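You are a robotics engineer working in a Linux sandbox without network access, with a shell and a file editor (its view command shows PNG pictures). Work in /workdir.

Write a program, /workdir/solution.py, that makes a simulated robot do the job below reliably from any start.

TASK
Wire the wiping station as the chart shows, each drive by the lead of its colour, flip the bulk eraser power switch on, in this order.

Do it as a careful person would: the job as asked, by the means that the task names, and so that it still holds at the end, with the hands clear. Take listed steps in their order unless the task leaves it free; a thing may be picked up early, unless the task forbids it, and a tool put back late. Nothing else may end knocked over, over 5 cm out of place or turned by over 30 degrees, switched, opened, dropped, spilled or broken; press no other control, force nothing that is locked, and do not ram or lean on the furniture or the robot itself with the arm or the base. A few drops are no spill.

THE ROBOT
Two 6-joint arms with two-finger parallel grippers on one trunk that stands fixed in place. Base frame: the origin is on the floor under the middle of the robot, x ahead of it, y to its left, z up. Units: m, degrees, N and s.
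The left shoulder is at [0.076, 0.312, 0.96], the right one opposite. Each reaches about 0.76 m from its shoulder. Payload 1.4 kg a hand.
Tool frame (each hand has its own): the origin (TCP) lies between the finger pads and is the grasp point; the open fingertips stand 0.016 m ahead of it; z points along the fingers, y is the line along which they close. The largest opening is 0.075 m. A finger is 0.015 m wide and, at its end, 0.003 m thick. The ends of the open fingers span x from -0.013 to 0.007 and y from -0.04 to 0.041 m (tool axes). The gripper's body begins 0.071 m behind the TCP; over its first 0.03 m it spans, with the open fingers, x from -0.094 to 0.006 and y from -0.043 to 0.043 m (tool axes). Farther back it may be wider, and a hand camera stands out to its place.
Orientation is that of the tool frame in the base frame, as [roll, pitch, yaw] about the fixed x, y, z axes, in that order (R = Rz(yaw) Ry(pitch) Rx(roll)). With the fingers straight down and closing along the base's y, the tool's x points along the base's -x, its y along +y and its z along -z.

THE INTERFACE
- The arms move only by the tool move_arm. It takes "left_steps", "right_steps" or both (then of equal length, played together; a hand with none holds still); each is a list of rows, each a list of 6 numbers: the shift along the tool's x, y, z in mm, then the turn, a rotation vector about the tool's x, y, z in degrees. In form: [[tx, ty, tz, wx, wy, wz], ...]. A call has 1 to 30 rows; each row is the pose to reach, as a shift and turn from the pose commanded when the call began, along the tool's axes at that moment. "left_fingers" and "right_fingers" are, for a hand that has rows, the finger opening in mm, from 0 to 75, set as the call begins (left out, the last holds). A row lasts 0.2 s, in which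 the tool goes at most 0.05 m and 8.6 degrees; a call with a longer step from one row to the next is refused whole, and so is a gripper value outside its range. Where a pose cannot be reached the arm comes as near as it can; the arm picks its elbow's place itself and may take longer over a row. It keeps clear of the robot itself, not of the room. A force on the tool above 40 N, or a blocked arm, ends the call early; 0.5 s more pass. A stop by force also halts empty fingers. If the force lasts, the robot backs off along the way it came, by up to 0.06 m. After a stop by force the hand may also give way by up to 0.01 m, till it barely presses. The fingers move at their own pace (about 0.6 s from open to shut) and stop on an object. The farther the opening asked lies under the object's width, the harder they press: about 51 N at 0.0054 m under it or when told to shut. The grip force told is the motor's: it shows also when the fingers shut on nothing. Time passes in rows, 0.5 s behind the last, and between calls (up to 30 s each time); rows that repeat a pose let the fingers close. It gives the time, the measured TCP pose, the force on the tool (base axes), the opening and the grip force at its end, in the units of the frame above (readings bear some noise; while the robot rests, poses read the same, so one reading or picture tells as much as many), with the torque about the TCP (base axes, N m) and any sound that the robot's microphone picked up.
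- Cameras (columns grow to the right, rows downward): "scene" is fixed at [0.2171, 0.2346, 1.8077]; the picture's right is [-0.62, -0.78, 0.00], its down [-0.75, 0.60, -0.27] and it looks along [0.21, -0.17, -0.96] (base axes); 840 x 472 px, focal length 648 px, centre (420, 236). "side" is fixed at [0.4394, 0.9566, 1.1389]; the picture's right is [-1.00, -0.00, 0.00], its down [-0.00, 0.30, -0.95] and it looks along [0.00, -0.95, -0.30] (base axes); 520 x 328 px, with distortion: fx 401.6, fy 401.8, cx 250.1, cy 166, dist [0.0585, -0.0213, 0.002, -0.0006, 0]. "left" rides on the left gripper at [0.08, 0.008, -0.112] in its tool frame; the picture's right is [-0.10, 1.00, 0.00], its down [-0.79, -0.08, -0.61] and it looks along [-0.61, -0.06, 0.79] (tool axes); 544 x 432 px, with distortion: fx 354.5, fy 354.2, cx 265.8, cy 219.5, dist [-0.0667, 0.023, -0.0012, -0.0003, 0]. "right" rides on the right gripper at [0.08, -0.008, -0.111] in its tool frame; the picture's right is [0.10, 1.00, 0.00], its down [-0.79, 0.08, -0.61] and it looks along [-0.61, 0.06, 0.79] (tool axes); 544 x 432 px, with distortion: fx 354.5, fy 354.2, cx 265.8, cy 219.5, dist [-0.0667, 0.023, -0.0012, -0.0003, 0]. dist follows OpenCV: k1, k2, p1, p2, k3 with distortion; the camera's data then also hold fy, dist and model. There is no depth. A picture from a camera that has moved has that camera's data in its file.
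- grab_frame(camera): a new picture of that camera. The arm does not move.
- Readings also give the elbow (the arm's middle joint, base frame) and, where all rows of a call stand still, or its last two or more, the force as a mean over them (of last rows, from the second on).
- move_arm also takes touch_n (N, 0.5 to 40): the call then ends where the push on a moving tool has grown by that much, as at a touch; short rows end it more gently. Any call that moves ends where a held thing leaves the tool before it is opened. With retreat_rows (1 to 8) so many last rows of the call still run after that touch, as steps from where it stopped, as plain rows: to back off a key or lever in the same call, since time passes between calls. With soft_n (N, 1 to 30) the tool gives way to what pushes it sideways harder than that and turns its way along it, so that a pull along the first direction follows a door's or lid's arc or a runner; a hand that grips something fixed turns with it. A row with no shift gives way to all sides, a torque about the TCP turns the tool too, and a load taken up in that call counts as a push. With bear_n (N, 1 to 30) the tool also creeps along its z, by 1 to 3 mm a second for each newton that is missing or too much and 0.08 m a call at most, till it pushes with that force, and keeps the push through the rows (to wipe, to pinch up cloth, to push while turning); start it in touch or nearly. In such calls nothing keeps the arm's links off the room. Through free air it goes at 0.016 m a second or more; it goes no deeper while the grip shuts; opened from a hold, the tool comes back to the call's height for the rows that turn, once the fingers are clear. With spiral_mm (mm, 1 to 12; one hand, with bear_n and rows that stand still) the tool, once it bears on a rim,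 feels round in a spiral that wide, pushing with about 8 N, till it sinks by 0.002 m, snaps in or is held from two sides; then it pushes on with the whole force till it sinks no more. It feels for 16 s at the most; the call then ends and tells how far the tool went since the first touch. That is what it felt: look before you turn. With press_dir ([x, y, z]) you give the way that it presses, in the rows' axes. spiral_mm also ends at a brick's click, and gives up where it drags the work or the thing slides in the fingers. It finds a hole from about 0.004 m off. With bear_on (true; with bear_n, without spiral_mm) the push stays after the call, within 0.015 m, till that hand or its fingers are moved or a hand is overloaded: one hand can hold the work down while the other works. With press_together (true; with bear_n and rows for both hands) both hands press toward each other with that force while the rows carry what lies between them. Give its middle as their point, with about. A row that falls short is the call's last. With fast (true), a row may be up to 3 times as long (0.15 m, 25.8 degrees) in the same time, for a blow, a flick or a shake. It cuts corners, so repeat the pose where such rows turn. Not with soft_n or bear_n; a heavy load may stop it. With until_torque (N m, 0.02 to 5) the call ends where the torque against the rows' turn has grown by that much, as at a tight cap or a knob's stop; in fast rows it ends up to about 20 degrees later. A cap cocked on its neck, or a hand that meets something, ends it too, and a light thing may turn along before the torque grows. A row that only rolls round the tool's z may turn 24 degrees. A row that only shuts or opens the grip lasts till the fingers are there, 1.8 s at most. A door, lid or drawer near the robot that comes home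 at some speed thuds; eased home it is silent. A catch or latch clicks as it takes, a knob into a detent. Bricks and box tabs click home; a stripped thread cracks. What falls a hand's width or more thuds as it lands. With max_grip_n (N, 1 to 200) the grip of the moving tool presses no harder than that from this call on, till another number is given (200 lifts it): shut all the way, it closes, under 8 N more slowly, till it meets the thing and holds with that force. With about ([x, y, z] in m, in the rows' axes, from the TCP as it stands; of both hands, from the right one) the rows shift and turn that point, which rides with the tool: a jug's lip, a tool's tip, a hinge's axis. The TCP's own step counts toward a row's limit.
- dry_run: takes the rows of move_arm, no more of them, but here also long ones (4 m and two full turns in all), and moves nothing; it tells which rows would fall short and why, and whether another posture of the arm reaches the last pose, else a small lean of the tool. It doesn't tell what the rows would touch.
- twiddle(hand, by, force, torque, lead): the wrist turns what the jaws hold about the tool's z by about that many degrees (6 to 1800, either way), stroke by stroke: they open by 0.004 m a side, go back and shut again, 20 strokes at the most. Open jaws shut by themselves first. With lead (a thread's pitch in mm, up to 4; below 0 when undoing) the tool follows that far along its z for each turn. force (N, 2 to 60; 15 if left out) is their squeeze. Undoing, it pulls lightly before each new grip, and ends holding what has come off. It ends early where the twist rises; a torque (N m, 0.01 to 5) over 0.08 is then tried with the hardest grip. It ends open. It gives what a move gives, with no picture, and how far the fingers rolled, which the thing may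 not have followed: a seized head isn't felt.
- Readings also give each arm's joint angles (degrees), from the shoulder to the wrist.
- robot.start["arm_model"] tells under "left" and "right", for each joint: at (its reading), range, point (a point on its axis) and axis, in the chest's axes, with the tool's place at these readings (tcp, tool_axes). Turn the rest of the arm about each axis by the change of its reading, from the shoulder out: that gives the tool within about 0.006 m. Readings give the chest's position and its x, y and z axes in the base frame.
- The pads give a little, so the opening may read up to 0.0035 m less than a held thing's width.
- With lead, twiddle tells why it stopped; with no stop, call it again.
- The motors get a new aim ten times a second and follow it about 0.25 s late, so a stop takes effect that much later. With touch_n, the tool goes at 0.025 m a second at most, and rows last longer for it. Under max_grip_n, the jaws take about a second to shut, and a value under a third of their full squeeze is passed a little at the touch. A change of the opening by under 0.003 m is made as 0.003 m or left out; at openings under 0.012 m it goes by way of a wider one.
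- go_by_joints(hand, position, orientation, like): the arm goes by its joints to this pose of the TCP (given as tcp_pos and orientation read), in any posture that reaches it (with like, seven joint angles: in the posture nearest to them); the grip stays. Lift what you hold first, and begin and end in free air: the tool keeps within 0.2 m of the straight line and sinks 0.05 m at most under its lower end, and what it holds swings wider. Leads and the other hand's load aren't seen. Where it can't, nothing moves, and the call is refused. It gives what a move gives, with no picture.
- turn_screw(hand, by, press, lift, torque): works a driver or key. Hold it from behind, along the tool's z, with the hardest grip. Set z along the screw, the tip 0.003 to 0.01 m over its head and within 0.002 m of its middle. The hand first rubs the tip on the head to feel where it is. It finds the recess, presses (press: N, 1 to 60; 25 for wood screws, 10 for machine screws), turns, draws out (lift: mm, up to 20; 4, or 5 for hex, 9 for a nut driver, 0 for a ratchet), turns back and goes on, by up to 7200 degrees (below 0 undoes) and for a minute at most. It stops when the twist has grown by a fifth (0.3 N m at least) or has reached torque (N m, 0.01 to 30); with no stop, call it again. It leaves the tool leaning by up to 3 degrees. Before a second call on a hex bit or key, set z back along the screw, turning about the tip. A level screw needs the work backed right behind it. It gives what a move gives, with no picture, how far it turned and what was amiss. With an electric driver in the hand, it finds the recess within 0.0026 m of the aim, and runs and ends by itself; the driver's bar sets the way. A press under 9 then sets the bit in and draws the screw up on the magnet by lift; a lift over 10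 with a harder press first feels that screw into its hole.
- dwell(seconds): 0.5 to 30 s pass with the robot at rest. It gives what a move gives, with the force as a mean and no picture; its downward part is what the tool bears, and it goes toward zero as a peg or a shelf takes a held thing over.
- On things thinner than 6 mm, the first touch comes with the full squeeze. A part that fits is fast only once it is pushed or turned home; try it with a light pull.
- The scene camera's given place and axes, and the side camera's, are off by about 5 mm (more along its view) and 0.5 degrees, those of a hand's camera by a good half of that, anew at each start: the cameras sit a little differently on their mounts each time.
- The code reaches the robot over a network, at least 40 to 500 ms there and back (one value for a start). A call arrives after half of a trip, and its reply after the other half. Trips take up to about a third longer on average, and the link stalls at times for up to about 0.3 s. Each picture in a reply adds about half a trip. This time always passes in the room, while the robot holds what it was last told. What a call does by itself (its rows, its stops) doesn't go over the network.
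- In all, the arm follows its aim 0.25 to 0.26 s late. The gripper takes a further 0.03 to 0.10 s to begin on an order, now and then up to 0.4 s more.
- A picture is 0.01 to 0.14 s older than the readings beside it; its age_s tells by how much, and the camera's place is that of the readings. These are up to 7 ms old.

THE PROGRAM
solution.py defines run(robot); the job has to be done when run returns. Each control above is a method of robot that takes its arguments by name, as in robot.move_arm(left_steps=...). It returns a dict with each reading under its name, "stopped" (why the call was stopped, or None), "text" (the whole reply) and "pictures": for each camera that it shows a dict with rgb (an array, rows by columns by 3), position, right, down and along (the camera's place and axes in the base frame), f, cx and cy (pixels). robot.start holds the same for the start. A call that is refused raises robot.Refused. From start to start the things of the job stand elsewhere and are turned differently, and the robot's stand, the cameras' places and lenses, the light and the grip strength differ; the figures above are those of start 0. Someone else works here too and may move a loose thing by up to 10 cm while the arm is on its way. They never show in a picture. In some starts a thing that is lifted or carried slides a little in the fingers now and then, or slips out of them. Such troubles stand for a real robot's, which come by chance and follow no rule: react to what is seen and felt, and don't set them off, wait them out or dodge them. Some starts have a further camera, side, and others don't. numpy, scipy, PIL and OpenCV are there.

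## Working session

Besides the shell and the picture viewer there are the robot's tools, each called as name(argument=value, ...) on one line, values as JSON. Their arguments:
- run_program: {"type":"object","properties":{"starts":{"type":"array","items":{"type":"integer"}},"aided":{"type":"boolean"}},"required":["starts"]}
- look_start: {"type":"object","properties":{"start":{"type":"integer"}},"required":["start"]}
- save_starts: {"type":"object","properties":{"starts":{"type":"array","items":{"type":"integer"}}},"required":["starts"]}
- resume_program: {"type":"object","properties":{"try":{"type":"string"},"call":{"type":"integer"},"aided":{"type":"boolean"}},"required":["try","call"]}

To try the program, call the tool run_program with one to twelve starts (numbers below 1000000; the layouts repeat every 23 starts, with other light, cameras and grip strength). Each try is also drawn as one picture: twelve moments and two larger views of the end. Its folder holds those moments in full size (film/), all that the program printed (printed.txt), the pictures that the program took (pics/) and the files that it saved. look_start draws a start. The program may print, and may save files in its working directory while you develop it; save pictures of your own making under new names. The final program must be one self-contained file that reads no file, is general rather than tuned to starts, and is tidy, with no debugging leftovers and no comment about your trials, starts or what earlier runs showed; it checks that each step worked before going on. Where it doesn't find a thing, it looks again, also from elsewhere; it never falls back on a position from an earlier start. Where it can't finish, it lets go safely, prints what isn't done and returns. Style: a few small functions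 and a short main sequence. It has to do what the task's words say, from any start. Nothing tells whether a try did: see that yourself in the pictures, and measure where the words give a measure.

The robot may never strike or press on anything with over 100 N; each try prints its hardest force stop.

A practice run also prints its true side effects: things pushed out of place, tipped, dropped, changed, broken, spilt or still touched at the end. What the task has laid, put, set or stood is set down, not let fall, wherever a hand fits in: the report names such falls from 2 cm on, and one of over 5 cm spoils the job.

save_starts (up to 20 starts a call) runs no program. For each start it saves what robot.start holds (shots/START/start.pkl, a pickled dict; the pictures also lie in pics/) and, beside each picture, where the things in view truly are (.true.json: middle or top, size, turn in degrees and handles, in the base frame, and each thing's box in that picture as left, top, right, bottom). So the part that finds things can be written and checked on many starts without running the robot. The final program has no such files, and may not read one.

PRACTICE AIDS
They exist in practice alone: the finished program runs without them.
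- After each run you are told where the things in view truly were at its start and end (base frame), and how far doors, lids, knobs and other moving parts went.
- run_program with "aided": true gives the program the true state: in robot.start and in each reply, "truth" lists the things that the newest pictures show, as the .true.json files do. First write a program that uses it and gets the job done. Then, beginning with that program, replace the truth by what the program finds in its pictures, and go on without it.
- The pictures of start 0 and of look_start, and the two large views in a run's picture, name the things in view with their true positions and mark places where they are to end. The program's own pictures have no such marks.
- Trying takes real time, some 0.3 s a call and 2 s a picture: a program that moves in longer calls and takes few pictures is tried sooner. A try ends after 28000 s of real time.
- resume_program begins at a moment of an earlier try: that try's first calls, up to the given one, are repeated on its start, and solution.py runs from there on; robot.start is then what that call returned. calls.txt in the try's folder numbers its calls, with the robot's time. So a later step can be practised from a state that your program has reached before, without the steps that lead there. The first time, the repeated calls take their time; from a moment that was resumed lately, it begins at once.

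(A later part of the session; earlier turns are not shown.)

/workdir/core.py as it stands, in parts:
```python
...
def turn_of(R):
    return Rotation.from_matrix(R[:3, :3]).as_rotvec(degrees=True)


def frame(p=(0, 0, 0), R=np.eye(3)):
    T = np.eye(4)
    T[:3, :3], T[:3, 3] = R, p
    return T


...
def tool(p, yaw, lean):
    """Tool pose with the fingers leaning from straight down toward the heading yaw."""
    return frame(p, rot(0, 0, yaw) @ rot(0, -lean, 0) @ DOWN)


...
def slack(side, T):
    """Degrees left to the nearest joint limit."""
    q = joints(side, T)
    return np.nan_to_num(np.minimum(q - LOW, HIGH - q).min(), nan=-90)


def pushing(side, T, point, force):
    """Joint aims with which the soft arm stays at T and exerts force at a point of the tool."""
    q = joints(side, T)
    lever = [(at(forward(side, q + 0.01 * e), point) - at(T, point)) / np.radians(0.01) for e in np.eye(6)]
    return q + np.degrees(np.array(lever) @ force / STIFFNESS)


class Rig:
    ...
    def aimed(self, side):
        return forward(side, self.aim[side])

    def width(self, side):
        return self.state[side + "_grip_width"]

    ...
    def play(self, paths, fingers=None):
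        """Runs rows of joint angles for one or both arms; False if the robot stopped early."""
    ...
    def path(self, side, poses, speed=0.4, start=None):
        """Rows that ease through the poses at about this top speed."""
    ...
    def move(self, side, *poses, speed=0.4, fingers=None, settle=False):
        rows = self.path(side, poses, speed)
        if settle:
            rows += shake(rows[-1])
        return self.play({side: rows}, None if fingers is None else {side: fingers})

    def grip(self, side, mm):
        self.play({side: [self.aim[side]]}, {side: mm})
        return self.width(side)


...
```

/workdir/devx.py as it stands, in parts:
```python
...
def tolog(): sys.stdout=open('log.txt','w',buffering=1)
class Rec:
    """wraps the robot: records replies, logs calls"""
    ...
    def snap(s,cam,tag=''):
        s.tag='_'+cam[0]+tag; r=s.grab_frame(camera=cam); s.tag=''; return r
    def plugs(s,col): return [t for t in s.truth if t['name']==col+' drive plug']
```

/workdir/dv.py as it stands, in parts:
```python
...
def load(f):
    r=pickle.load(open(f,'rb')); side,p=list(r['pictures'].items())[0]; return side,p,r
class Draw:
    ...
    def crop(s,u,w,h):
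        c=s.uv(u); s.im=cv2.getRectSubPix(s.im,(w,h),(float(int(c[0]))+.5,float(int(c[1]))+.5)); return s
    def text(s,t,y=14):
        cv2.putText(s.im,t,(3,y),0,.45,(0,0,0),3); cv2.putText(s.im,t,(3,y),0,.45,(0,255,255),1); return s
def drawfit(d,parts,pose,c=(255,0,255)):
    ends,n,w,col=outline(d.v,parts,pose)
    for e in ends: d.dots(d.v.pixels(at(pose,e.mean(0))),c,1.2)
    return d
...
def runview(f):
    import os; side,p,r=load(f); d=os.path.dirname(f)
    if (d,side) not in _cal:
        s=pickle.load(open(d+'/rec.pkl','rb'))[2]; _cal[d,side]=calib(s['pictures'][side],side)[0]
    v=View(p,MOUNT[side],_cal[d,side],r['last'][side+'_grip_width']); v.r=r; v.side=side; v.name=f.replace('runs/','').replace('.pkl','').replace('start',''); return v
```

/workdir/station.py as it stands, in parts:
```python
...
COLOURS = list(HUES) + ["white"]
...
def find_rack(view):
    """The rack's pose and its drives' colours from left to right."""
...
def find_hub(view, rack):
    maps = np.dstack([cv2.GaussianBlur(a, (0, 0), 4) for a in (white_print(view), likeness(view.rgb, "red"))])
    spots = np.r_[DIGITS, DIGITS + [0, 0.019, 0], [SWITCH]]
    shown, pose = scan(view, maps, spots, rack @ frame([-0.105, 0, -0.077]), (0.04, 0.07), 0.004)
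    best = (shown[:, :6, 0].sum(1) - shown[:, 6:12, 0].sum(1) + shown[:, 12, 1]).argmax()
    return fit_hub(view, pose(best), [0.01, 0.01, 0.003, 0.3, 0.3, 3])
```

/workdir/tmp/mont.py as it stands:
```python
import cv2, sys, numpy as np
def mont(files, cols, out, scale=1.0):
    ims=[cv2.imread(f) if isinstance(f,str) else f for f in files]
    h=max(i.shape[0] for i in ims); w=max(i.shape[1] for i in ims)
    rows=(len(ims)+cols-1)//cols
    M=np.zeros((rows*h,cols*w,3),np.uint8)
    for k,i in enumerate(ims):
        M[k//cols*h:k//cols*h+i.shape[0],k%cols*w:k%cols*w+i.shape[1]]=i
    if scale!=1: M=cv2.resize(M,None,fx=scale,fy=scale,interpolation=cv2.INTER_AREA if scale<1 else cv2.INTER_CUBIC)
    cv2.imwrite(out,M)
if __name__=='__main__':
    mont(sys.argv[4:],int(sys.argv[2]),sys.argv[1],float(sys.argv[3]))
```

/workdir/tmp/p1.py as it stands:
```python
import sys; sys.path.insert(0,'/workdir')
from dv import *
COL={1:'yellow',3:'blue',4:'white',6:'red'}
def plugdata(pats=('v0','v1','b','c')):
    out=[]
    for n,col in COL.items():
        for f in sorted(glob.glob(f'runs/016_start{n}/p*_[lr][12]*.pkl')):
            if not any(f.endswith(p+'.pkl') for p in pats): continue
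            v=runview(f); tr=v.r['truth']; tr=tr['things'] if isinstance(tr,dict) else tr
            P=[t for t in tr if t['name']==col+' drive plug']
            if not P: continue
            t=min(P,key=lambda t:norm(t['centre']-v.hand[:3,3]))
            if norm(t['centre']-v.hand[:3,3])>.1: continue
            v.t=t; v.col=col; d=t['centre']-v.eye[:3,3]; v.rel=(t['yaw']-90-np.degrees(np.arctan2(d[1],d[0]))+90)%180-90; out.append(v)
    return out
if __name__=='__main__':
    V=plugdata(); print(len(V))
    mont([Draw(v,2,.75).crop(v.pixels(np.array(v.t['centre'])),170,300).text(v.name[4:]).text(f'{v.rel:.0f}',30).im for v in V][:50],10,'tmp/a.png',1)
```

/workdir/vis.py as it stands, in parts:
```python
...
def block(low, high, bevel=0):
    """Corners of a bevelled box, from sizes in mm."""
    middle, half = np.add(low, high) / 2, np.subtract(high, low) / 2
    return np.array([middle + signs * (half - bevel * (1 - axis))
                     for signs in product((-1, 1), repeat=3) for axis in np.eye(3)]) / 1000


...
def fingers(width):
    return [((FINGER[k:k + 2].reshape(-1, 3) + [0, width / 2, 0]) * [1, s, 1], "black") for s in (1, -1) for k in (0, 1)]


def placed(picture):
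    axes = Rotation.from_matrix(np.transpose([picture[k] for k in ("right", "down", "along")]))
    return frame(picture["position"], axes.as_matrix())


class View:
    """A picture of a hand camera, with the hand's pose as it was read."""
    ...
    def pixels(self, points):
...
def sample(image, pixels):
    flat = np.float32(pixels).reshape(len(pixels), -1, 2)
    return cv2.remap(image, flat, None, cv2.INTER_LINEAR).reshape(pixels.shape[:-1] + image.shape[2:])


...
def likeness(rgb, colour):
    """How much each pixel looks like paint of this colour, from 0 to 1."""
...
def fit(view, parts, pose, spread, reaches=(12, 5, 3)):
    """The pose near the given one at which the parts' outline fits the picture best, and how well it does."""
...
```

```bash
cd /workdir && cat > plug.py <<'E'
from station import *


def cone(low, low_radius, high, high_radius):
    return np.array([rot(0, 0, a) @ [r, 0, z] for z, r in ((low, low_radius), (high, high_radius)) for a in range(0, 360, 30)]) / 1000


BODY, METAL = block([-4.9, -8.5, -12.6], [4.9, 8.5, 11.9], 1.6), block([-2.7, -6, -21.5], [2.7, 6, -10.6], 0.5)
RELIEF, CABLE = cone(11.9, 3.76, 21.5, 2.6), cone(21.5, 1.9, 38, 1.9)
TIP = np.array([0, 0, -0.0215])


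def plug_parts(colour):
    return [(BODY, colour), (METAL, "metal"), (RELIEF, colour), (CABLE, colour)]


def strokes(image, noise):
    """Edges as vectors at twice their angle, so that either contrast counts alike, and their strength."""
    gx, gy = (cv2.Sobel(np.atleast_3d(image), cv2.CV_32F, *d).reshape(image.shape[:2] + (-1,)) / 8 for d in ((1, 0), (0, 1)))
    xx, xy, yy = (gx * gx).sum(2), (gx * gy).sum(2), (gy * gy).sum(2)
    strength = np.sqrt(xx + yy) + 1e-6
    scale = 1 / strength / (np.sqrt(cv2.GaussianBlur(xx + yy, (0, 0), 2.5)) + noise)
    return np.dstack([(xx - yy) * scale, 2 * xy * scale, (xx + yy) * scale])


def plug_stencil(view, pose):
    """Weights for strokes and colour round a plug at this pose, and the pixel of their corner."""
    rings = [view.pixels(at(pose, part)) for part in (METAL, BODY, RELIEF, CABLE)]
    corner = np.concatenate(rings).min(0).astype(int) - 8
    shape = np.zeros((np.concatenate(rings).max(0).astype(int) + 8 - corner)[::-1], np.uint8)
    for ring, shade in zip(rings, (100, 200, 200, 200)):
        cv2.fillConvexPoly(shape, cv2.convexHull(np.int32((ring - corner) * 8)), shade, cv2.LINE_AA, 3)
    edges, paint = strokes(np.float32(shape), 3), np.float32(shape > 150)
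    core, halo = cv2.erode(paint, np.ones((7, 7))), cv2.dilate(paint, np.ones((13, 13))) * (shape == 0)
    share = lambda a: a / (a.sum() + 1e-6)
    return np.dstack([edges[..., :2] / edges[..., 2].sum(), -0.3 * share(core), share(paint) - share(halo)]), corner


def find_plug(view, colour, guess, far, yaws=range(0, 180, 30), pick=4):
    """The pose of a hanging plug within about far of the guess, and how well it fits."""
    paint = likeness(view.rgb, colour) * (0.15 if colour == "white" else 0.6)
    maps = cv2.GaussianBlur(np.dstack([strokes(view.rgb, 3), paint]) * view.free[..., None], (0, 0), 0.8)
    maps = cv2.copyMakeBorder(maps, *[600] * 4, cv2.BORDER_CONSTANT)
    ray, found = guess[:3, 3] - view.eye[:3, 3], []
    depth = ray @ view.eye[:3, 2]
    px = int(min(far / depth * view.lens["f"], 200))
    for scale, yaw, roll in product(np.exp(np.arange(-far, far + 0.01, 0.08 * depth) / depth), yaws, (-6, 0, 6)):
        pose = frame(view.eye[:3, 3] + scale * ray, rot(ray / norm(ray) * roll) @ rot(0, 0, yaw) @ guess[:3, :3])
        stencil, (u, v) = plug_stencil(view, pose)
        window = maps[600 + v - px:600 + v + px + len(stencil), 600 + u - px:600 + u + px + stencil.shape[1]]
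        _, score, _, place = cv2.minMaxLoc(cv2.matchTemplate(window, np.float32(stencil), cv2.TM_CCORR))
        found.append((score, frame(view.eye[:3, :2] @ np.subtract(place, px) * scale * depth / view.lens["f"]) @ pose))
    found.sort(key=lambda f: -f[0])
    fits = [fit(view, plug_parts(colour), pose, [0.008] * 3 + [5, 5, 15], (6, 3, 2)) + (score,) for score, pose in found[:pick]]
    find_plug.dbg = found, fits
    return max(fits, key=lambda f: f[1] + f[2])
E
cat > tmp/p3.py <<'E'
import sys; sys.path.insert(0,'/workdir'); sys.path.insert(0,'/workdir/tmp')
from p1 import *
from plug import *
V=plugdata(); rg=np.random.default_rng(0); ims=[]
def yawof(T): return np.degrees(np.arctan2(T[1,0],T[0,0]))
for v in V:
    g=frame(np.array(v.t['centre'])+rg.uniform(-.012,.012,3)); t=time.time()
    T,q,s=find_plug(v,v.col,g,.035); t=time.time()-t
    e=(T[:3,3]-v.t['centre'])*1000; dy=(yawof(T)-(v.t['yaw']-90)+90)%180-90
    print(v.name[4:],v.col,f'q {q:.2f} s {s:.2f} rel {v.rel:.0f} dyaw {dy:.0f}',e.round(),f'{t:.1f}s')
    ims.append(drawfit(Draw(v,2,.75),plug_parts(v.col),T).crop(v.pixels(T[:3,3]),170,300).text(v.name[4:]).text(f'{q:.2f} {s:.2f}',30).text(f'{v.rel:.0f} {dy:.0f}',45).im)
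mont(ims,11,'tmp/a.png',1)
E
python3 tmp/p3.py
```

```text
1/p018_r1v0 yellow q 1.07 s 0.83 rel 26 dyaw 5 [-7.  6. -0.] 0.7s
1/p020_r1v1 yellow q 0.99 s 0.82 rel -27 dyaw 48 [-5.  5. 12.] 0.8s
1/p022_r1b yellow q 0.87 s 0.78 rel -18 dyaw 53 [-7.  3.  9.] 0.6s
1/p024_r1c yellow q 0.93 s 0.72 rel -20 dyaw 29 [-7.  4.  8.] 1.0s
1/p030_r1b yellow q 1.00 s 0.79 rel 38 dyaw -49 [-4.  2. -2.] 0.6s
1/p032_r1c yellow q 1.10 s 0.84 rel 29 dyaw 5 [-8.  6.  0.] 1.2s
1/p038_r1b yellow q 1.02 s 1.01 rel 2 dyaw 9 [-1.  8.  6.] 0.8s
1/p040_r1c yellow q 1.01 s 0.92 rel -0 dyaw 7 [-7.  6.  7.] 1.2s
1/p053_l2v1 yellow q 1.10 s 1.09 rel -27 dyaw -5 [0. 2. 2.] 0.8s
3/p018_l1v0 blue q 1.20 s 0.84 rel 29 dyaw 4 [ 3.  4. -6.] 0.8s
3/p020_l1v1 blue q 1.22 s 1.10 rel -28 dyaw -2 [ 3.  4. -5.] 0.8s
3/p022_l1b blue q 1.25 s 1.15 rel -19 dyaw -5 [ 5.  3. -5.] 0.8s
3/p024_l1c blue q 1.10 s 1.13 rel -18 dyaw 55 [ 3.  4. -5.] 1.4s
3/p030_l1b blue q 1.22 s 0.89 rel 35 dyaw -35 [ 2.  6. -5.] 0.8s
3/p032_l1c blue q 1.09 s 0.83 rel 36 dyaw 2 [ 5.  2. -5.] 1.1s
3/p038_l1b blue q 1.37 s 1.27 rel 2 dyaw -0 [ 4.  2. -7.] 0.7s
3/p040_l1c blue q 1.39 s 1.26 rel 2 dyaw -2 [ 5.  4. -5.] 1.5s
3/p052_r2v0 blue q 1.03 s 0.79 rel 9 dyaw 36 [-3. -4.  5.] 0.6s
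3/p054_r2b blue q 1.12 s 0.15 rel 31 dyaw 30 [ 1. 30.  6.] 0.8s
3/p056_r2c blue q 1.14 s 0.81 rel 11 dyaw 16 [3. 0. 5.] 1.4s
4/p018_l1v0 white q 0.61 s 0.34 rel -13 dyaw -52 [ 23. -15.   0.] 1.1s
4/p020_l1v1 white q 0.92 s 0.40 rel -31 dyaw 19 [ 0. -1. -3.] 1.0s
4/p022_l1b white q 0.78 s 0.43 rel -14 dyaw 34 [ 4. -6. -0.] 0.8s
4/p024_l1c white q 0.70 s 0.42 rel -14 dyaw 36 [ 5. -1. -2.] 1.4s
4/p030_l1b white q 0.88 s 0.41 rel 39 dyaw -15 [  7. -10.  -3.] 0.8s
4/p032_l1c white q 0.53 s 0.33 rel 39 dyaw -82 [  9. -12.  -3.] 1.2s
4/p038_l1b white q 0.93 s 0.60 rel 4 dyaw 21 [12. -6. -2.] 0.6s
4/p040_l1c white q 0.75 s 0.61 rel 5 dyaw -71 [ 5. -2. -2.] 1.2s
4/p052_r2v0 white q 0.65 s 0.38 rel 30 dyaw -79 [ 2. 15.  2.] 0.7s
4/p054_r2b white q 0.71 s 0.50 rel 19 dyaw -77 [0. 5. 3.] 0.8s
4/p056_r2c white q 0.57 s 0.48 rel 18 dyaw 39 [2. 2. 4.] 1.1s
4/p062_r2b white q 0.70 s 0.42 rel -3 dyaw -7 [-7.  9.  3.] 0.7s
4/p064_r2c white q 0.56 s 0.29 rel -2 dyaw 42 [1. 2. 3.] 1.1s
6/p018_r1v0 red q 1.12 s 0.93 rel 17 dyaw 3 [ 6. -1.  0.] 0.8s
6/p020_r1v1 red q 1.27 s 0.97 rel -38 dyaw 38 [ 3.  0. -2.] 0.6s
6/p022_r1b red q 1.12 s 0.95 rel -30 dyaw 39 [ 2. -1. -3.] 0.7s
6/p024_r1c red q 1.15 s 0.95 rel -31 dyaw 37 [ 3. -2. -1.] 1.1s
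6/p030_r1b red q 1.18 s 1.21 rel 25 dyaw 2 [ 4. -1.  1.] 0.8s
6/p032_r1c red q 1.20 s 1.26 rel 20 dyaw 5 [ 5. -2.  2.] 0.9s
6/p038_r1b red q 1.01 s 0.82 rel -7 dyaw -4 [ 7. -1. -2.] 0.7s
6/p040_r1c red q 0.97 s 0.80 rel -13 dyaw 2 [ 3. -1. -1.] 1.1s
```

View /workdir/tmp/a.png

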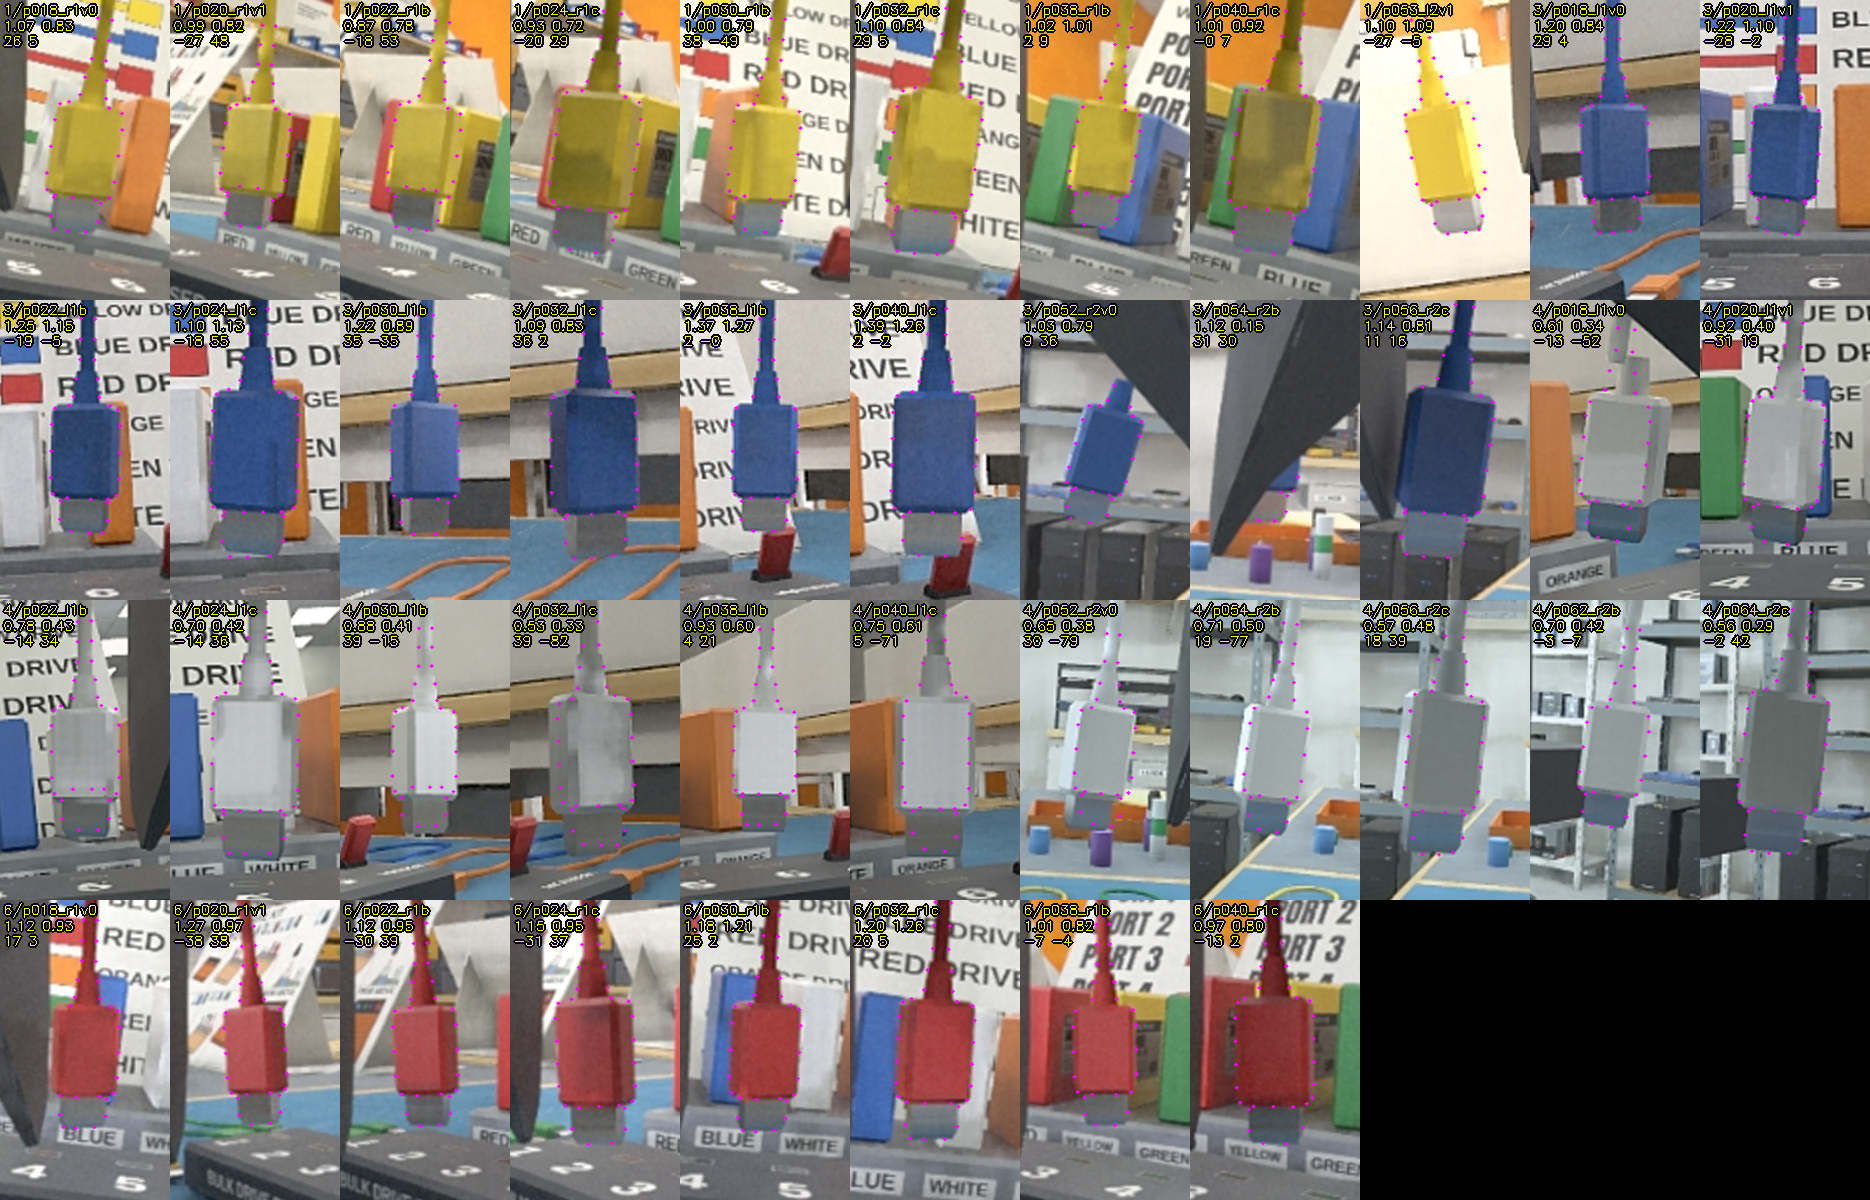

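```bash
cd /workdir
cat > leads.py <<'E'
from station import *

MAT = np.array([76, 126, 156])
PAINTS = {"red": (200, 50, 52), "orange": (235, 130, 55), "yellow": (230, 205, 65), "green": (62, 140, 78),
          "blue": (60, 100, 190), "white": (225, 228, 228)}
FINGERTIP = np.array([0, 0, 0.016])
HAND = np.array([[x, s * y, z] for x, y, z in ((-94, 43, -71), (-60, 50, -60), (-25, 25, -10), (6, 20, 15), (100, 30, -110))
                 for s in (-1, 0, 1)]) / 1000


def disc(size):
    return cv2.getStructuringElement(cv2.MORPH_ELLIPSE, (size, size))


def opened(mask, size):
    return cv2.morphologyEx(np.uint8(mask), cv2.MORPH_OPEN, disc(size), borderValue=0)


def table_map(views, middle, far):
    """Points of the table in steps of 1 mm, and the number of the lead colour at each (0: mat, -1: anything else)."""
    points = np.moveaxis(np.mgrid[-far:far:0.001, -far:far:0.001, :1][..., 0], 0, -1) + middle
    rgb = np.zeros(points.shape, np.float32)
    for view in views:
        pixels = view.pixels(points)
        shown, free = sample(view.rgb, pixels), sample(view.free, pixels) > 0.99
        bluish = free & (shown[..., 2] > 1.25 * shown[..., 0] + 5)
        if bluish.any():
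            rgb[free] = shown[free] * MAT / np.median(shown[bluish], 0)
    known = [(s * MAT, 0) for s in np.linspace(0.45, 1.25, 9)] + [(np.full(3, grey), -1) for grey in range(0, 160, 25)]
    known += [(s * (a * np.array(PAINTS[colour]) + (1 - a) * MAT), k + 1) for k, colour in enumerate(COLOURS)
              for a in (1.15, 1, 0.8, 0.6) for s in (0.7, 0.85, 1, 1.15)]
    weigh = np.float32([[0.2, 0.2, 0.2], [0.7, -0.7, 0], [0.4, 0.4, -0.8]]).T
    shades = np.float32([shade for shade, _ in known]) @ weigh
    labels = np.array([label for _, label in known])[(rgb @ weigh @ shades.T - (shades ** 2).sum(1) / 2).argmax(2)]
    bare, mat = np.argwhere(opened(labels == 0, 15)), np.zeros(labels.shape, np.uint8)
    if len(bare):
        cv2.fillConvexPoly(mat, cv2.convexHull(np.int32(bare[:, ::-1])), 1)
    table_map.dbg = rgb
    return points, np.where(mat > cv2.dilate(opened(labels != 0, 35), disc(9)), labels, -1)


def cable_spots(points, labels, colour):
    """Places on the cable a little behind a plug: point, heading to the plug, way from it and room around."""
    mask = opened(labels == COLOURS.index(colour) + 1, 2)
    wide, (count, plugs) = cv2.dilate(mask, disc(5)), cv2.connectedComponents(opened(mask, 11))
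    for number in range(1, count):
        reached, line = cv2.dilate(np.uint8(plugs == number), disc(9)), []
        for _ in range(55):
            grown = cv2.dilate(reached, disc(5)) & wide | reached
            front, reached = np.argwhere(grown > reached), grown
            if not 0 < len(front) < 36 or front.std(0).max() > 6:
                break
            line.append(front.mean(0))
        room = cv2.distanceTransform(np.uint8(~opened(labels != 0, 2).astype(bool) | (reached > 0)), cv2.DIST_L2, 5)
        for k in range(10, min(len(line) - 6, 40), 3):
            pixel, (dx, dy) = tuple(np.int32(line[k].round())), line[k - 5] - line[k + 5]
            yield points[pixel], np.degrees(np.arctan2(dy, dx)), 0.016 + 0.002 * k, room[pixel] / 1000


def breaks(labels, colour):
    """Into how many more pieces than one a lead is cut by what lies on it."""
    sizes = cv2.connectedComponentsWithStats(opened(labels == COLOURS.index(colour) + 1, 2))[2][1:]
    return (sizes[:, 2:4].max(1) > 20).sum() - 1


def clearance(T, station):
    """How far the hand stays from the rack, the hub and the chart behind them."""
    hand = at(T, HAND)
    gaps = [max(0.63, T[0, 3] + 0.05) + 0.3 * (hand[:, 2] - TABLE) - hand[:, 0]]
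    for pose, low, high in zip(station, ([-37, -134, -105], [-50, -149, -30]), ([52, 134, 0], [26, 116, 25])):
        inside = at(inv(pose), hand) * 1000
        gaps.append(norm(inside - inside.clip(low, high), axis=1) / 1000)
    return np.min(gaps)


def plan_pinch(side, views, middle, far, colours, station, near=None):
    """The best way to pinch one of these leads: its colour, the tool's pose, the way to the plug and the room."""
    points, labels = table_map(views, middle, far)
    plans = []
    for colour in colours:
        covered = 3 * breaks(labels, colour) if near is None else 0
        for point, heading, way, room in cable_spots(points, labels, colour):
            cost = covered + 20 * abs(way - 0.05) + 500 * max(0.018 - room, 0) + (0 if near is None else 15 * norm(point - near))
            plans += [(cost + (off / 35) ** 2 + lean / 60, colour, point, heading + off, lean, way, room)
                      for off in range(-50, 51, 10) for lean in range(0, 41, 10)]
    for cost, colour, point, heading, lean, way, room in sorted(plans, key=lambda plan: plan[0]):
        T = tool(point - [0, 0, 0.003], heading, lean) @ frame([-0.004 if lean else 0, 0, -0.016])
        if all(slack(side, S) > 8 for S in (T, T @ frame([0, 0, -0.08]), frame([0, 0, -0.02]) @ T)) and clearance(T, station) > 0.012:
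            plan_pinch.dbg = cost, heading, lean, labels, points
            return colour, T, way, room
E
cat > job.py <<'E'
from plug import *
from leads import *

GRIP = np.array([-0.0065, 0, 0.011])
LEAN = 54


def up(T, dz):
    return frame([0, 0, dz]) @ T


def heading_of(T):
    return np.degrees(np.arctan2(-T[0, 1], T[1, 1]))


class Arms(Rig):
    """The rig with its hand cameras, calibrated on the fingers."""

    def __init__(self, robot):
        self.state, self.mount, self.error = robot.start, {}, {}
        for side in SIDES:
            picture = robot.start["pictures"][side]
            self.mount[side] = inv(self.pose(side)) @ placed(picture)
            view = View(picture, self.mount[side])
            view.free[330:] = 0
            seen, _ = fit(view, fingers(self.width(side)), view.hand, [0.003, 0.003, 0.004, 0.3, 0.3, 0.3], (25, 8, 3))
            self.error[side] = inv(view.hand) @ seen
        super().__init__(robot)

    def look(self, side, tag=""):
        picture = self.robot.snap(side, tag)["pictures"][side]
        return View(picture, self.mount[side], self.error[side], self.width(side))


def home(side):
    return tool([0.3, 0.28 * SIGN[side], 1.04], 0, 30)


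def leave_start(arms):
    rise = {side: tool([0.22, arms.pose(side)[1, 3], 1.14], 0, 40) for side in SIDES}
    arms.play({side: arms.path(side, [rise[side]] * int(abs(rise[side][1, 3]) > 0.4) + [up(home(side), 0.06), home(side)]) for side in SIDES})


def survey(arms, side):
    """The poses of the rack and the hub as this arm reads them, and the drives' colours."""
    for x, y, z in ((0.37, 0.04, 0.97), (0.35, 0.07, 0.98), (0.38, 0.01, 0.95)):
        arms.move(side, tool([x, y, z], 0, 22))
        view = arms.look(side, "survey")
        rack, order, quality = find_rack(view)
        hub, digits = find_hub(view, rack)
        print("survey", side, rack[:3, 3], turn_of(rack), order, quality, hub[:3, 3], turn_of(hub), digits)
        if quality > 0.7 and digits >= 5:
            arms.move(side, home(side))
            return rack, hub, order


def touch_table(arms, side, T):
    """Lowers the fingertips from T until they stop, and gives the height there."""
    arms.move(side, up(T, 0.02), speed=0.15, settle=True)
    last = arms.pose(side)[2, 3]
    for depth in np.arange(0, 0.045, 0.009):
        arms.move(side, up(T, -depth), speed=0.1)
        sunk, last = last - arms.pose(side)[2, 3], arms.pose(side)[2, 3]
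        if depth and sunk < 0.003:
            break
    return min(at(arms.pose(side), [[0.006, 0, 0.016], [-0.007, 0, 0.016]])[:, 2])


def pinch(arms, side, colours, station):
    """Takes a lead by its cable; gives its colour and the way to the nearer plug, or None."""
    s, height = SIGN[side], station[1][2, 3] - 0.029
    above = tool([0.49, 0.04 + 0.37 * s, 0.93], -90 * s, -15)
    arms.move(side, above, fingers=0)
    views = [arms.look(side, "overA")]
    arms.grip(side, 75)
    views.append(arms.look(side, "overB"))
    plan = plan_pinch(side, views, [0.52, 0.04 + 0.25 * s, height + 0.003], 0.24, colours, station)
    if not plan:
        return None
    colour, T, way, room = plan
    print("plan", colour, T[:3, 3], way, room, plan_pinch.dbg[:3])
    arms.move(side, up(T @ frame([0, 0, -0.08]), 0.02), T @ frame([0, 0, -0.08]))
    views, near = [arms.look(side, "hover")], at(T, FINGERTIP)
    for attempt in range(3):
        plan = plan_pinch(side, views, [*near[:2], height + 0.003], 0.14, [colour], station, near)
        if not plan:
            return None
        colour, T, way, room = plan
        near, now = at(T, FINGERTIP), arms.pose(side)
        print("plan", colour, T[:3, 3], way, room, plan_pinch.dbg[:3], "height", height, "off", at(inv(now), near))
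        if attempt and abs(at(inv(now), near)[1]) < 0.005 and norm(at(inv(now), near)) < 0.012:
            break
        arms.move(side, up(now, 0.02 * bool(attempt)), up(T, 0.03), fingers=float(np.clip(2000 * room - 12, 14, 28)))
        height = touch_table(arms, side, T)
    now = arms.pose(side)
    arms.play({side: [pushing(side, now, FINGERTIP, [0, 0, -3])]})
    arms.look(side, "down")
    arms.grip(side, 0)
    arms.move(side, up(now, 0.05), speed=0.15)
    arms.look(side, "up")
    print("pinched", arms.width(side))
    return (colour, way) if 0.0003 < arms.width(side) < 0.005 else None


def grasp(point, heading, back=0.0, rise=0.0, lean=LEAN):
    return tool(point + rot(0, 0, heading) @ [-back, 0, rise], heading, lean) @ frame(-GRIP)
E
cat > solution.py <<'E'
import sys
sys.path.insert(0,'/workdir')
from job import *
from devx import *
def truth(rb,col):
    P=[t for t in rb.plugs(col) if t['centre'][2]<1.0]
    return min(P,key=lambda t:t['centre'][2]) if P else None
def see(arms,B,col,P,far,tag):
    v=arms.look(B,tag); T,q,s=find_plug(v,col,frame(P[:3,3]),far,pick=2); t=truth(arms.robot,col)
    print('  see',tag,T[:3,3],round(heading_of(T)),f'{q:.2f} {s:.2f}','truth',t and (t['centre'],t['yaw']-90,t['tilt']))
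    if t and norm(T[:3,3]-t['centre'])>.03: T=frame(t['centre'])
    return frame(T[:3,3],rot(0,0,t['yaw']-90 if t else heading_of(T)))
def catch(arms,B,col,guess,h0,tag):
    s=SIGN[B]; P=frame(guess); h=h0
    arms.move(B,grasp(guess,h,.12,.09,20)); P=see(arms,B,col,P,.06,tag+'L1')
    arms.move(B,grasp(P[:3,3],h,.08,.07,35)); P=see(arms,B,col,P,.03,tag+'L2')
    h1=(heading_of(P)+s*40+90)%180-90-s*40; print('heading',h1,slack(B,grasp(P[:3,3],h1)))
    e=np.random.uniform(-20,20)
    arms.move(B,*[grasp(P[:3,3],a,.08,.07,35) for a in np.linspace(h,h1+e,5)[1:]]); P=see(arms,B,col,P,.03,tag+'L2b')
    arms.move(B,grasp(P[:3,3],h1+e,.04,.06,45)); P=see(arms,B,col,P,.02,tag+'L4')
    arms.move(B,grasp(P[:3,3],h1,.02,.05)); P=see(arms,B,col,P,.02,tag+'L3')
    h1+=(heading_of(P)-h1+90)%180-90
    arms.move(B,grasp(P[:3,3],h1,0,.003),fingers=50,speed=.15,settle=True); see(arms,B,col,P,.02,tag+'L0')
    w=arms.grip(B,0); arms.look(B,tag+'held'); t=truth(arms.robot,col)
    print('CAUGHT',w,t and (at(inv(arms.pose(B)),t['centre'])*1000).round(1))
def run(robot):
    import os; n=int(os.getcwd().split('start')[-1])
    tolog(); rb=Rec(robot); arms=Arms(rb); leave_start(arms)
    A=SIDES[n%2]; B=OTHER[A]; s=SIGN[A]
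    station=survey(arms,A)[:2]
    got=pinch(arms,A,COLOURS,station)
    if not got: return
    col,way=got
    hold=tool([0.39,0.03,1.18],-s*45,72)
    arms.move(A,tool([0.42,s*0.25,1.15],-s*35,68),hold,speed=.25); rb.dwell(seconds=1)
    catch(arms,B,col,np.array([0.39,0.03,1.18-0.385+way]),-SIGN[B]*65,'c1')
    rb.snap('scene','c1')
    arms.grip(A,40); arms.move(A,arms.aimed(A)@frame([0,0,-.05]),tool([0.36,s*0.2,1.1],-s*45,62),fingers=75)
    arms.move(B,tool([0.39,0.03+s*-0.03,1.15],s*90,66),speed=.2); rb.dwell(seconds=1); rb.snap('scene','h2')
    catch(arms,A,col,np.array([0.39,0.03,1.15-0.27]),-s*80,'c2')
E
python3 - <<'E'
import sys; sys.path.insert(0,'/workdir')
from job import *
for side in SIDES:
    s=SIGN[side]; T=tool([0.49, 0.04 + 0.37 * s, 0.93], -90 * s, -15); print(slack(side,T),at(T,[.08,0,-.112]))
    print([round(slack(side,T)) for T in (home(side),up(home(side),.06),tool([0.22,s*.575,1.14],0,40),tool([0.39,0.03,1.18],-s*45,72),tool([0.42,s*0.25,1.15],-s*35,68),tool([0.39,0.03+s*.03,1.15],-s*90,66),grasp(np.array([.39,.03,.85]),-s*65,.12,.09,20),grasp(np.array([.39,.03,.88]),-s*80,.12,.09,20),tool([.37,.04,.97],0,22),tool([.35,.07,.98],0,22))])
from dv import *
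for n in (0,1,3):
  for tag in ('llead0','rlead0','llead1','rlead1'):
    v=runview(glob.glob(f'runs/017_start{n}/p*_{tag}.pkl')[0]); y=.29 if tag[0]=='l' else -.21
    t=time.time(); p=plan_pinch(v.side,[v],[.52,y,.743],.24,COLOURS,(frame([.58,.05,.845]),frame([.47,.06,.769]))); print(n,tag,p and (p[0],p[1][:3,3],p[2:],plan_pinch.dbg[:3]),round(time.time()-t,2))
E
```

```text
16.785881612805795 [0.49       0.45828633 1.05888922]
[26, 13, -10, 66, 50, 23, 35, 22, 27, 28]
12.861785668919822 [ 0.49       -0.37828633  1.05888922]
[26, 13, -10, 67, 50, 33, 37, 24, 17, 10]
0 llead0 ('yellow', array([0.373, 0.346, 0.756]), (0.048, np.float32(0.046)), (np.float64(0.040000000000000036), np.float64(-81.46923439005187), 0)) 0.3
0 rlead0 ('orange', array([ 0.46 , -0.196,  0.756]), (0.036000000000000004, np.float32(0.023368996)), (np.float64(3.28), np.float64(80.07375449334829), 0)) 0.16
0 llead1 ('red', array([0.547, 0.319, 0.756]), (0.048, np.float32(0.036)), (np.float64(0.040000000000000036), np.float64(-71.36147445159817), 0)) 0.12
0 rlead1 ('orange', array([ 0.515, -0.214,  0.756]), (0.036000000000000004, np.float32(0.006)), (np.float64(6.279999523162842), np.float64(87.13759477388825), 0)) 0.08
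1 llead0 ('yellow', array([0.359, 0.284, 0.756]), (0.048, np.float32(0.034984495)), (np.float64(0.040000000000000036), np.float64(-88.56790381583535), 0)) 0.13
1 rlead0 ('white', array([ 0.388, -0.24 ,  0.756]), (0.048, np.float32(0.0493938)), (np.float64(0.040000000000000036), np.float64(90.0), 0)) 0.13
1 llead1 ('green', array([0.527 , 0.2828, 0.7565]), (0.036000000000000004, np.float32(0.014796898)), (np.float64(2.0482173649470012), np.float64(-91.43209618416465), 10)) 0.1
1 rlead1 ('orange', array([ 0.5711, -0.1857,  0.7564]), (0.048, np.float32(0.028362796)), (np.float64(6.454965986394558), np.float64(93.34324814343461), 20)) 0.1
3 llead0 ('yellow', array([0.353, 0.302, 0.756]), (0.048, np.float32(0.020787599)), (np.float64(3.04), np.float64(-102.63613654929283), 0)) 0.15
3 rlead0 ('white', array([ 0.358, -0.22 ,  0.756]), (0.048, np.float32(0.031)), (np.float64(0.040000000000000036), np.float64(94.28915332881903), 0)) 0.16
3 llead1 ('red', array([0.587, 0.354, 0.756]), (0.036000000000000004, np.float32(0.046)), (np.float64(3.6065306122448977), np.float64(-108.56790381583535), 0)) 0.13
3 rlead1 ('blue', array([ 0.6178, -0.1984,  0.7559]), (0.042, np.float32(0.04713489)), (np.float64(4.966122448979592), np.float64(74.27634635771253), 30)) 0.18
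```

```bash
cd /workdir && python3 - <<'E'
from job import *
import pickle
for x in (.22,.26,.3):
    print(x,[(l,h,round(slack('right',tool([x,-.575,1.13],h,l)))) for l in (40,50,60) for h in (0,-20)])
for n in range(23):
    s=pickle.load(open(f'shots/{n}/start.pkl','rb')); print(n,s['left_tcp_pos'],s['right_tcp_pos'],end=' | ')
E
```

```text
0.22 [(40, 0, -7), (40, -20, 10), (50, 0, -2), (50, -20, 21), (60, 0, 2), (60, -20, 32)]
0.26 [(40, 0, -1), (40, -20, 14), (50, 0, 7), (50, -20, 27), (60, 0, 15), (60, -20, 40)]
0.3 [(40, 0, 3), (40, -20, 17), (50, 0, 14), (50, -20, 31), (60, 0, 26), (60, -20, 46)]
0 [0.2482, 0.48, 1.0008] [0.2543, -0.0953, 1.0038] | 1 [0.3272, 0.2188, 1.003] [0.2604, -0.0863, 1.0033] | 2 [0.2513, 0.4716, 1.0008] [0.2633, -0.5761, 1.0083] | 3 [0.242, 0.4874, 1.0028] [0.2541, -0.0965, 1.0031] | 4 [0.246, 0.4834, 1.0002] [0.263, -0.0652, 1.0035] | 5 [0.3249, 0.2255, 1.0035] [0.2556, -0.0925, 1.003] | 6 [0.2787, 0.1833, 1.0027] [0.3083, -0.1227, 1.0035] | 7 [0.285, 0.1757, 1.0028] [0.2542, -0.0946, 1.0036] | 8 [0.2447, 0.4864, 1.0005] [0.2538, -0.0976, 1.0032] | 9 [0.2461, 0.482, 1.0013] [0.3079, -0.1266, 1.0034] | 10 [0.3009, 0.1434, 1.0033] [0.2598, -0.0873, 1.0028] | 11 [0.2902, 0.1645, 1.0032] [0.2645, -0.5747, 1.0059] | 12 [0.2467, 0.4803, 1.0006] [0.2589, -0.0903, 1.0031] | 13 [0.2396, 0.4897, 1.0003] [0.26, -0.087, 1.0032] | 14 [0.2461, 0.4838, 1.001] [0.2564, -0.0891, 1.0034] | 15 [0.2468, 0.4772, 1.0281] [0.2631, -0.0711, 1.0032] | 16 [0.2452, 0.4795, 1.0019] [0.2607, -0.08, 1.003] | 17 [0.3292, 0.2212, 1.0029] [0.308, -0.1216, 1.0031] | 18 [0.2472, 0.481, 1.0008] [0.2555, -0.0887, 1.0038] | 19 [0.2796, 0.1825, 1.0034] [0.2613, -0.073, 1.0035] | 20 [0.2796, 0.1829, 1.003] [0.2629, -0.0687, 1.0031] | 21 [0.2488, 0.4827, 1.0003] [0.3066, -0.1267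, 1.0031] | 22 [0.2903, 0.1692, 1.0039] [0.2614, -0.0776, 1.0034] | 
```

```bash
cd /workdir && python3 - <<'E'
import re
s=open('job.py').read()
s=s.replace('tool([0.22, arms.pose(side)[1, 3], 1.14], 0, 40)','tool([0.25, arms.pose(side)[1, 3], 1.13], 15 * SIGN[side], 55)').replace('abs(rise[side][1, 3]) > 0.4','abs(rise[side][1, 3]) > 0.5')
open('job.py','w').write(s)
E
cat > tmp/fake.py <<'E'
"""kinematic dry run of solution.py with canned pictures: catches exceptions only"""
import sys,os; sys.path.insert(0,'/workdir')
import ast; ast.parse(open('/workdir/solution.py').read()); import solution; print('imports ok')
E
python3 tmp/fake.py
```

```text
imports ok
```

run_program(starts=[2,3], aided=true)

```text
start 2: the program ran to its end; ended at 16 s after 12 calls; force stops 0; side effects: none; picture: runs/018_start2/film.png
truly, at the start (base frame, m): red drive lead middle [0.711, 0.342, 0.743]; red drive plug middle [0.643, 0.261, 0.745], turned 154.0 degrees; red drive plug middle [0.688, 0.239, 0.745], turned 154.0 degrees; yellow drive lead middle [0.331, 0.212, 0.742]; yellow drive plug middle [0.351, 0.109, 0.745], turned -155.0 degrees; yellow drive plug middle [0.396, 0.129, 0.745], turned -155.0 degrees; green drive lead middle [0.464, 0.334, 0.743]; green drive plug middle [0.488, 0.231, 0.745], turned -153.0 degrees; green drive plug middle [0.533, 0.254, 0.745], turned -153.0 degrees; blue drive lead middle [0.483, -0.321, 0.744]; blue drive plug middle [0.457, -0.218, 0.745], turned 1.0 degrees; blue drive plug middle [0.507, -0.218, 0.745], turned 0.0 degrees; white drive lead middle [0.367, -0.188, 0.743]; white drive plug middle [0.337, -0.087, 0.745], turned 2.0 degrees; white drive plug middle [0.387, -0.085, 0.745], turned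 2.0 degrees; orange drive lead middle [0.462, -0.248, 0.743]
truly, at the end (base frame, m): red drive lead middle [0.711, 0.342, 0.743]; red drive plug middle [0.643, 0.261, 0.745], turned 154.0 degrees; red drive plug middle [0.688, 0.239, 0.745], turned 154.0 degrees; yellow drive lead middle [0.331, 0.212, 0.742]; yellow drive plug middle [0.351, 0.109, 0.745], turned -155.0 degrees; yellow drive plug middle [0.396, 0.129, 0.745], turned -155.0 degrees; green drive lead middle [0.464, 0.334, 0.743]; green drive plug middle [0.488, 0.231, 0.745], turned -153.0 degrees; green drive plug middle [0.533, 0.254, 0.745], turned -153.0 degrees; blue drive lead middle [0.483, -0.321, 0.744]; blue drive plug middle [0.457, -0.218, 0.745], turned 1.0 degrees; blue drive plug middle [0.507, -0.218, 0.745], turned 0.0 degrees; white drive lead middle [0.367, -0.188, 0.743]; white drive plug middle [0.337, -0.087, 0.745], turned 2.0 degrees; white drive plug middle [0.387, -0.085, 0.745], turned 2.0 degrees; orange drive lead middle [0.462, -0.248, 0.743]

start 3: the program ran to its end; ended at 91 s after 68 calls; force stops 0; side effects: wiping white lead a is still touched; wiping white lead b is still touched; wiping white lead is still touched; picture: runs/018_start3/film.png
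truly, at the start (base frame, m): red drive lead middle [0.568, 0.417, 0.743]; red drive plug middle [0.542, 0.315, 0.745], turned 180.0 degrees; red drive plug middle [0.592, 0.314, 0.745], turned 180.0 degrees; yellow drive lead middle [0.393, 0.347, 0.744]; yellow drive plug middle [0.346, 0.25, 0.745], turned 165.0 degrees; yellow drive plug middle [0.397, 0.244, 0.745], turned 165.0 degrees; green drive lead middle [0.447, 0.4, 0.743]; green drive plug middle [0.451, 0.301, 0.746], turned -159.0 degrees; green drive plug middle [0.499, 0.303, 0.745], turned -163.0 degrees; blue drive lead middle [0.659, -0.221, 0.743]; blue drive plug middle [0.586, -0.144, 0.745], turned 30.0 degrees; blue drive plug middle [0.629, -0.119, 0.745], turned 30.0 degrees; white drive lead middle [0.385, -0.27, 0.743]; white drive plug middle [0.351, -0.17, 0.745], turned 5.0 degrees; white drive plug middle [0.401, -0.166, 0.745], turned 5.0 degrees; orange drive lead middle [0.492, -0.229, 0.743]
truly, at the end (base frame, m): red drive lead middle [0.568, 0.417, 0.743]; red drive plug middle [0.542, 0.315, 0.745], turned 180.0 degrees; red drive plug middle [0.592, 0.314, 0.745], turned 180.0 degrees; yellow drive lead middle [0.393, 0.347, 0.744]; yellow drive plug middle [0.346, 0.25, 0.745], turned 165.0 degrees; yellow drive plug middle [0.397, 0.244, 0.745], turned 165.0 degrees; green drive lead middle [0.447, 0.4, 0.743]; green drive plug middle [0.451, 0.301, 0.746], turned -159.0 degrees; green drive plug middle [0.499, 0.303, 0.745], turned -163.0 degrees; blue drive lead middle [0.659, -0.221, 0.743]; blue drive plug middle [0.586, -0.144, 0.745], turned 30.0 degrees; blue drive plug middle [0.629, -0.119, 0.745], turned 30.0 degrees; white drive lead middle [0.432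, 0.042, 1.054]; white drive plug middle [0.419, 0.042, 0.876], turned 177.0 degrees; white drive plug middle [0.389, 0.038, 1.142], turned -179.0 degrees; orange drive lead middle [0.492, -0.229, 0.743]
```

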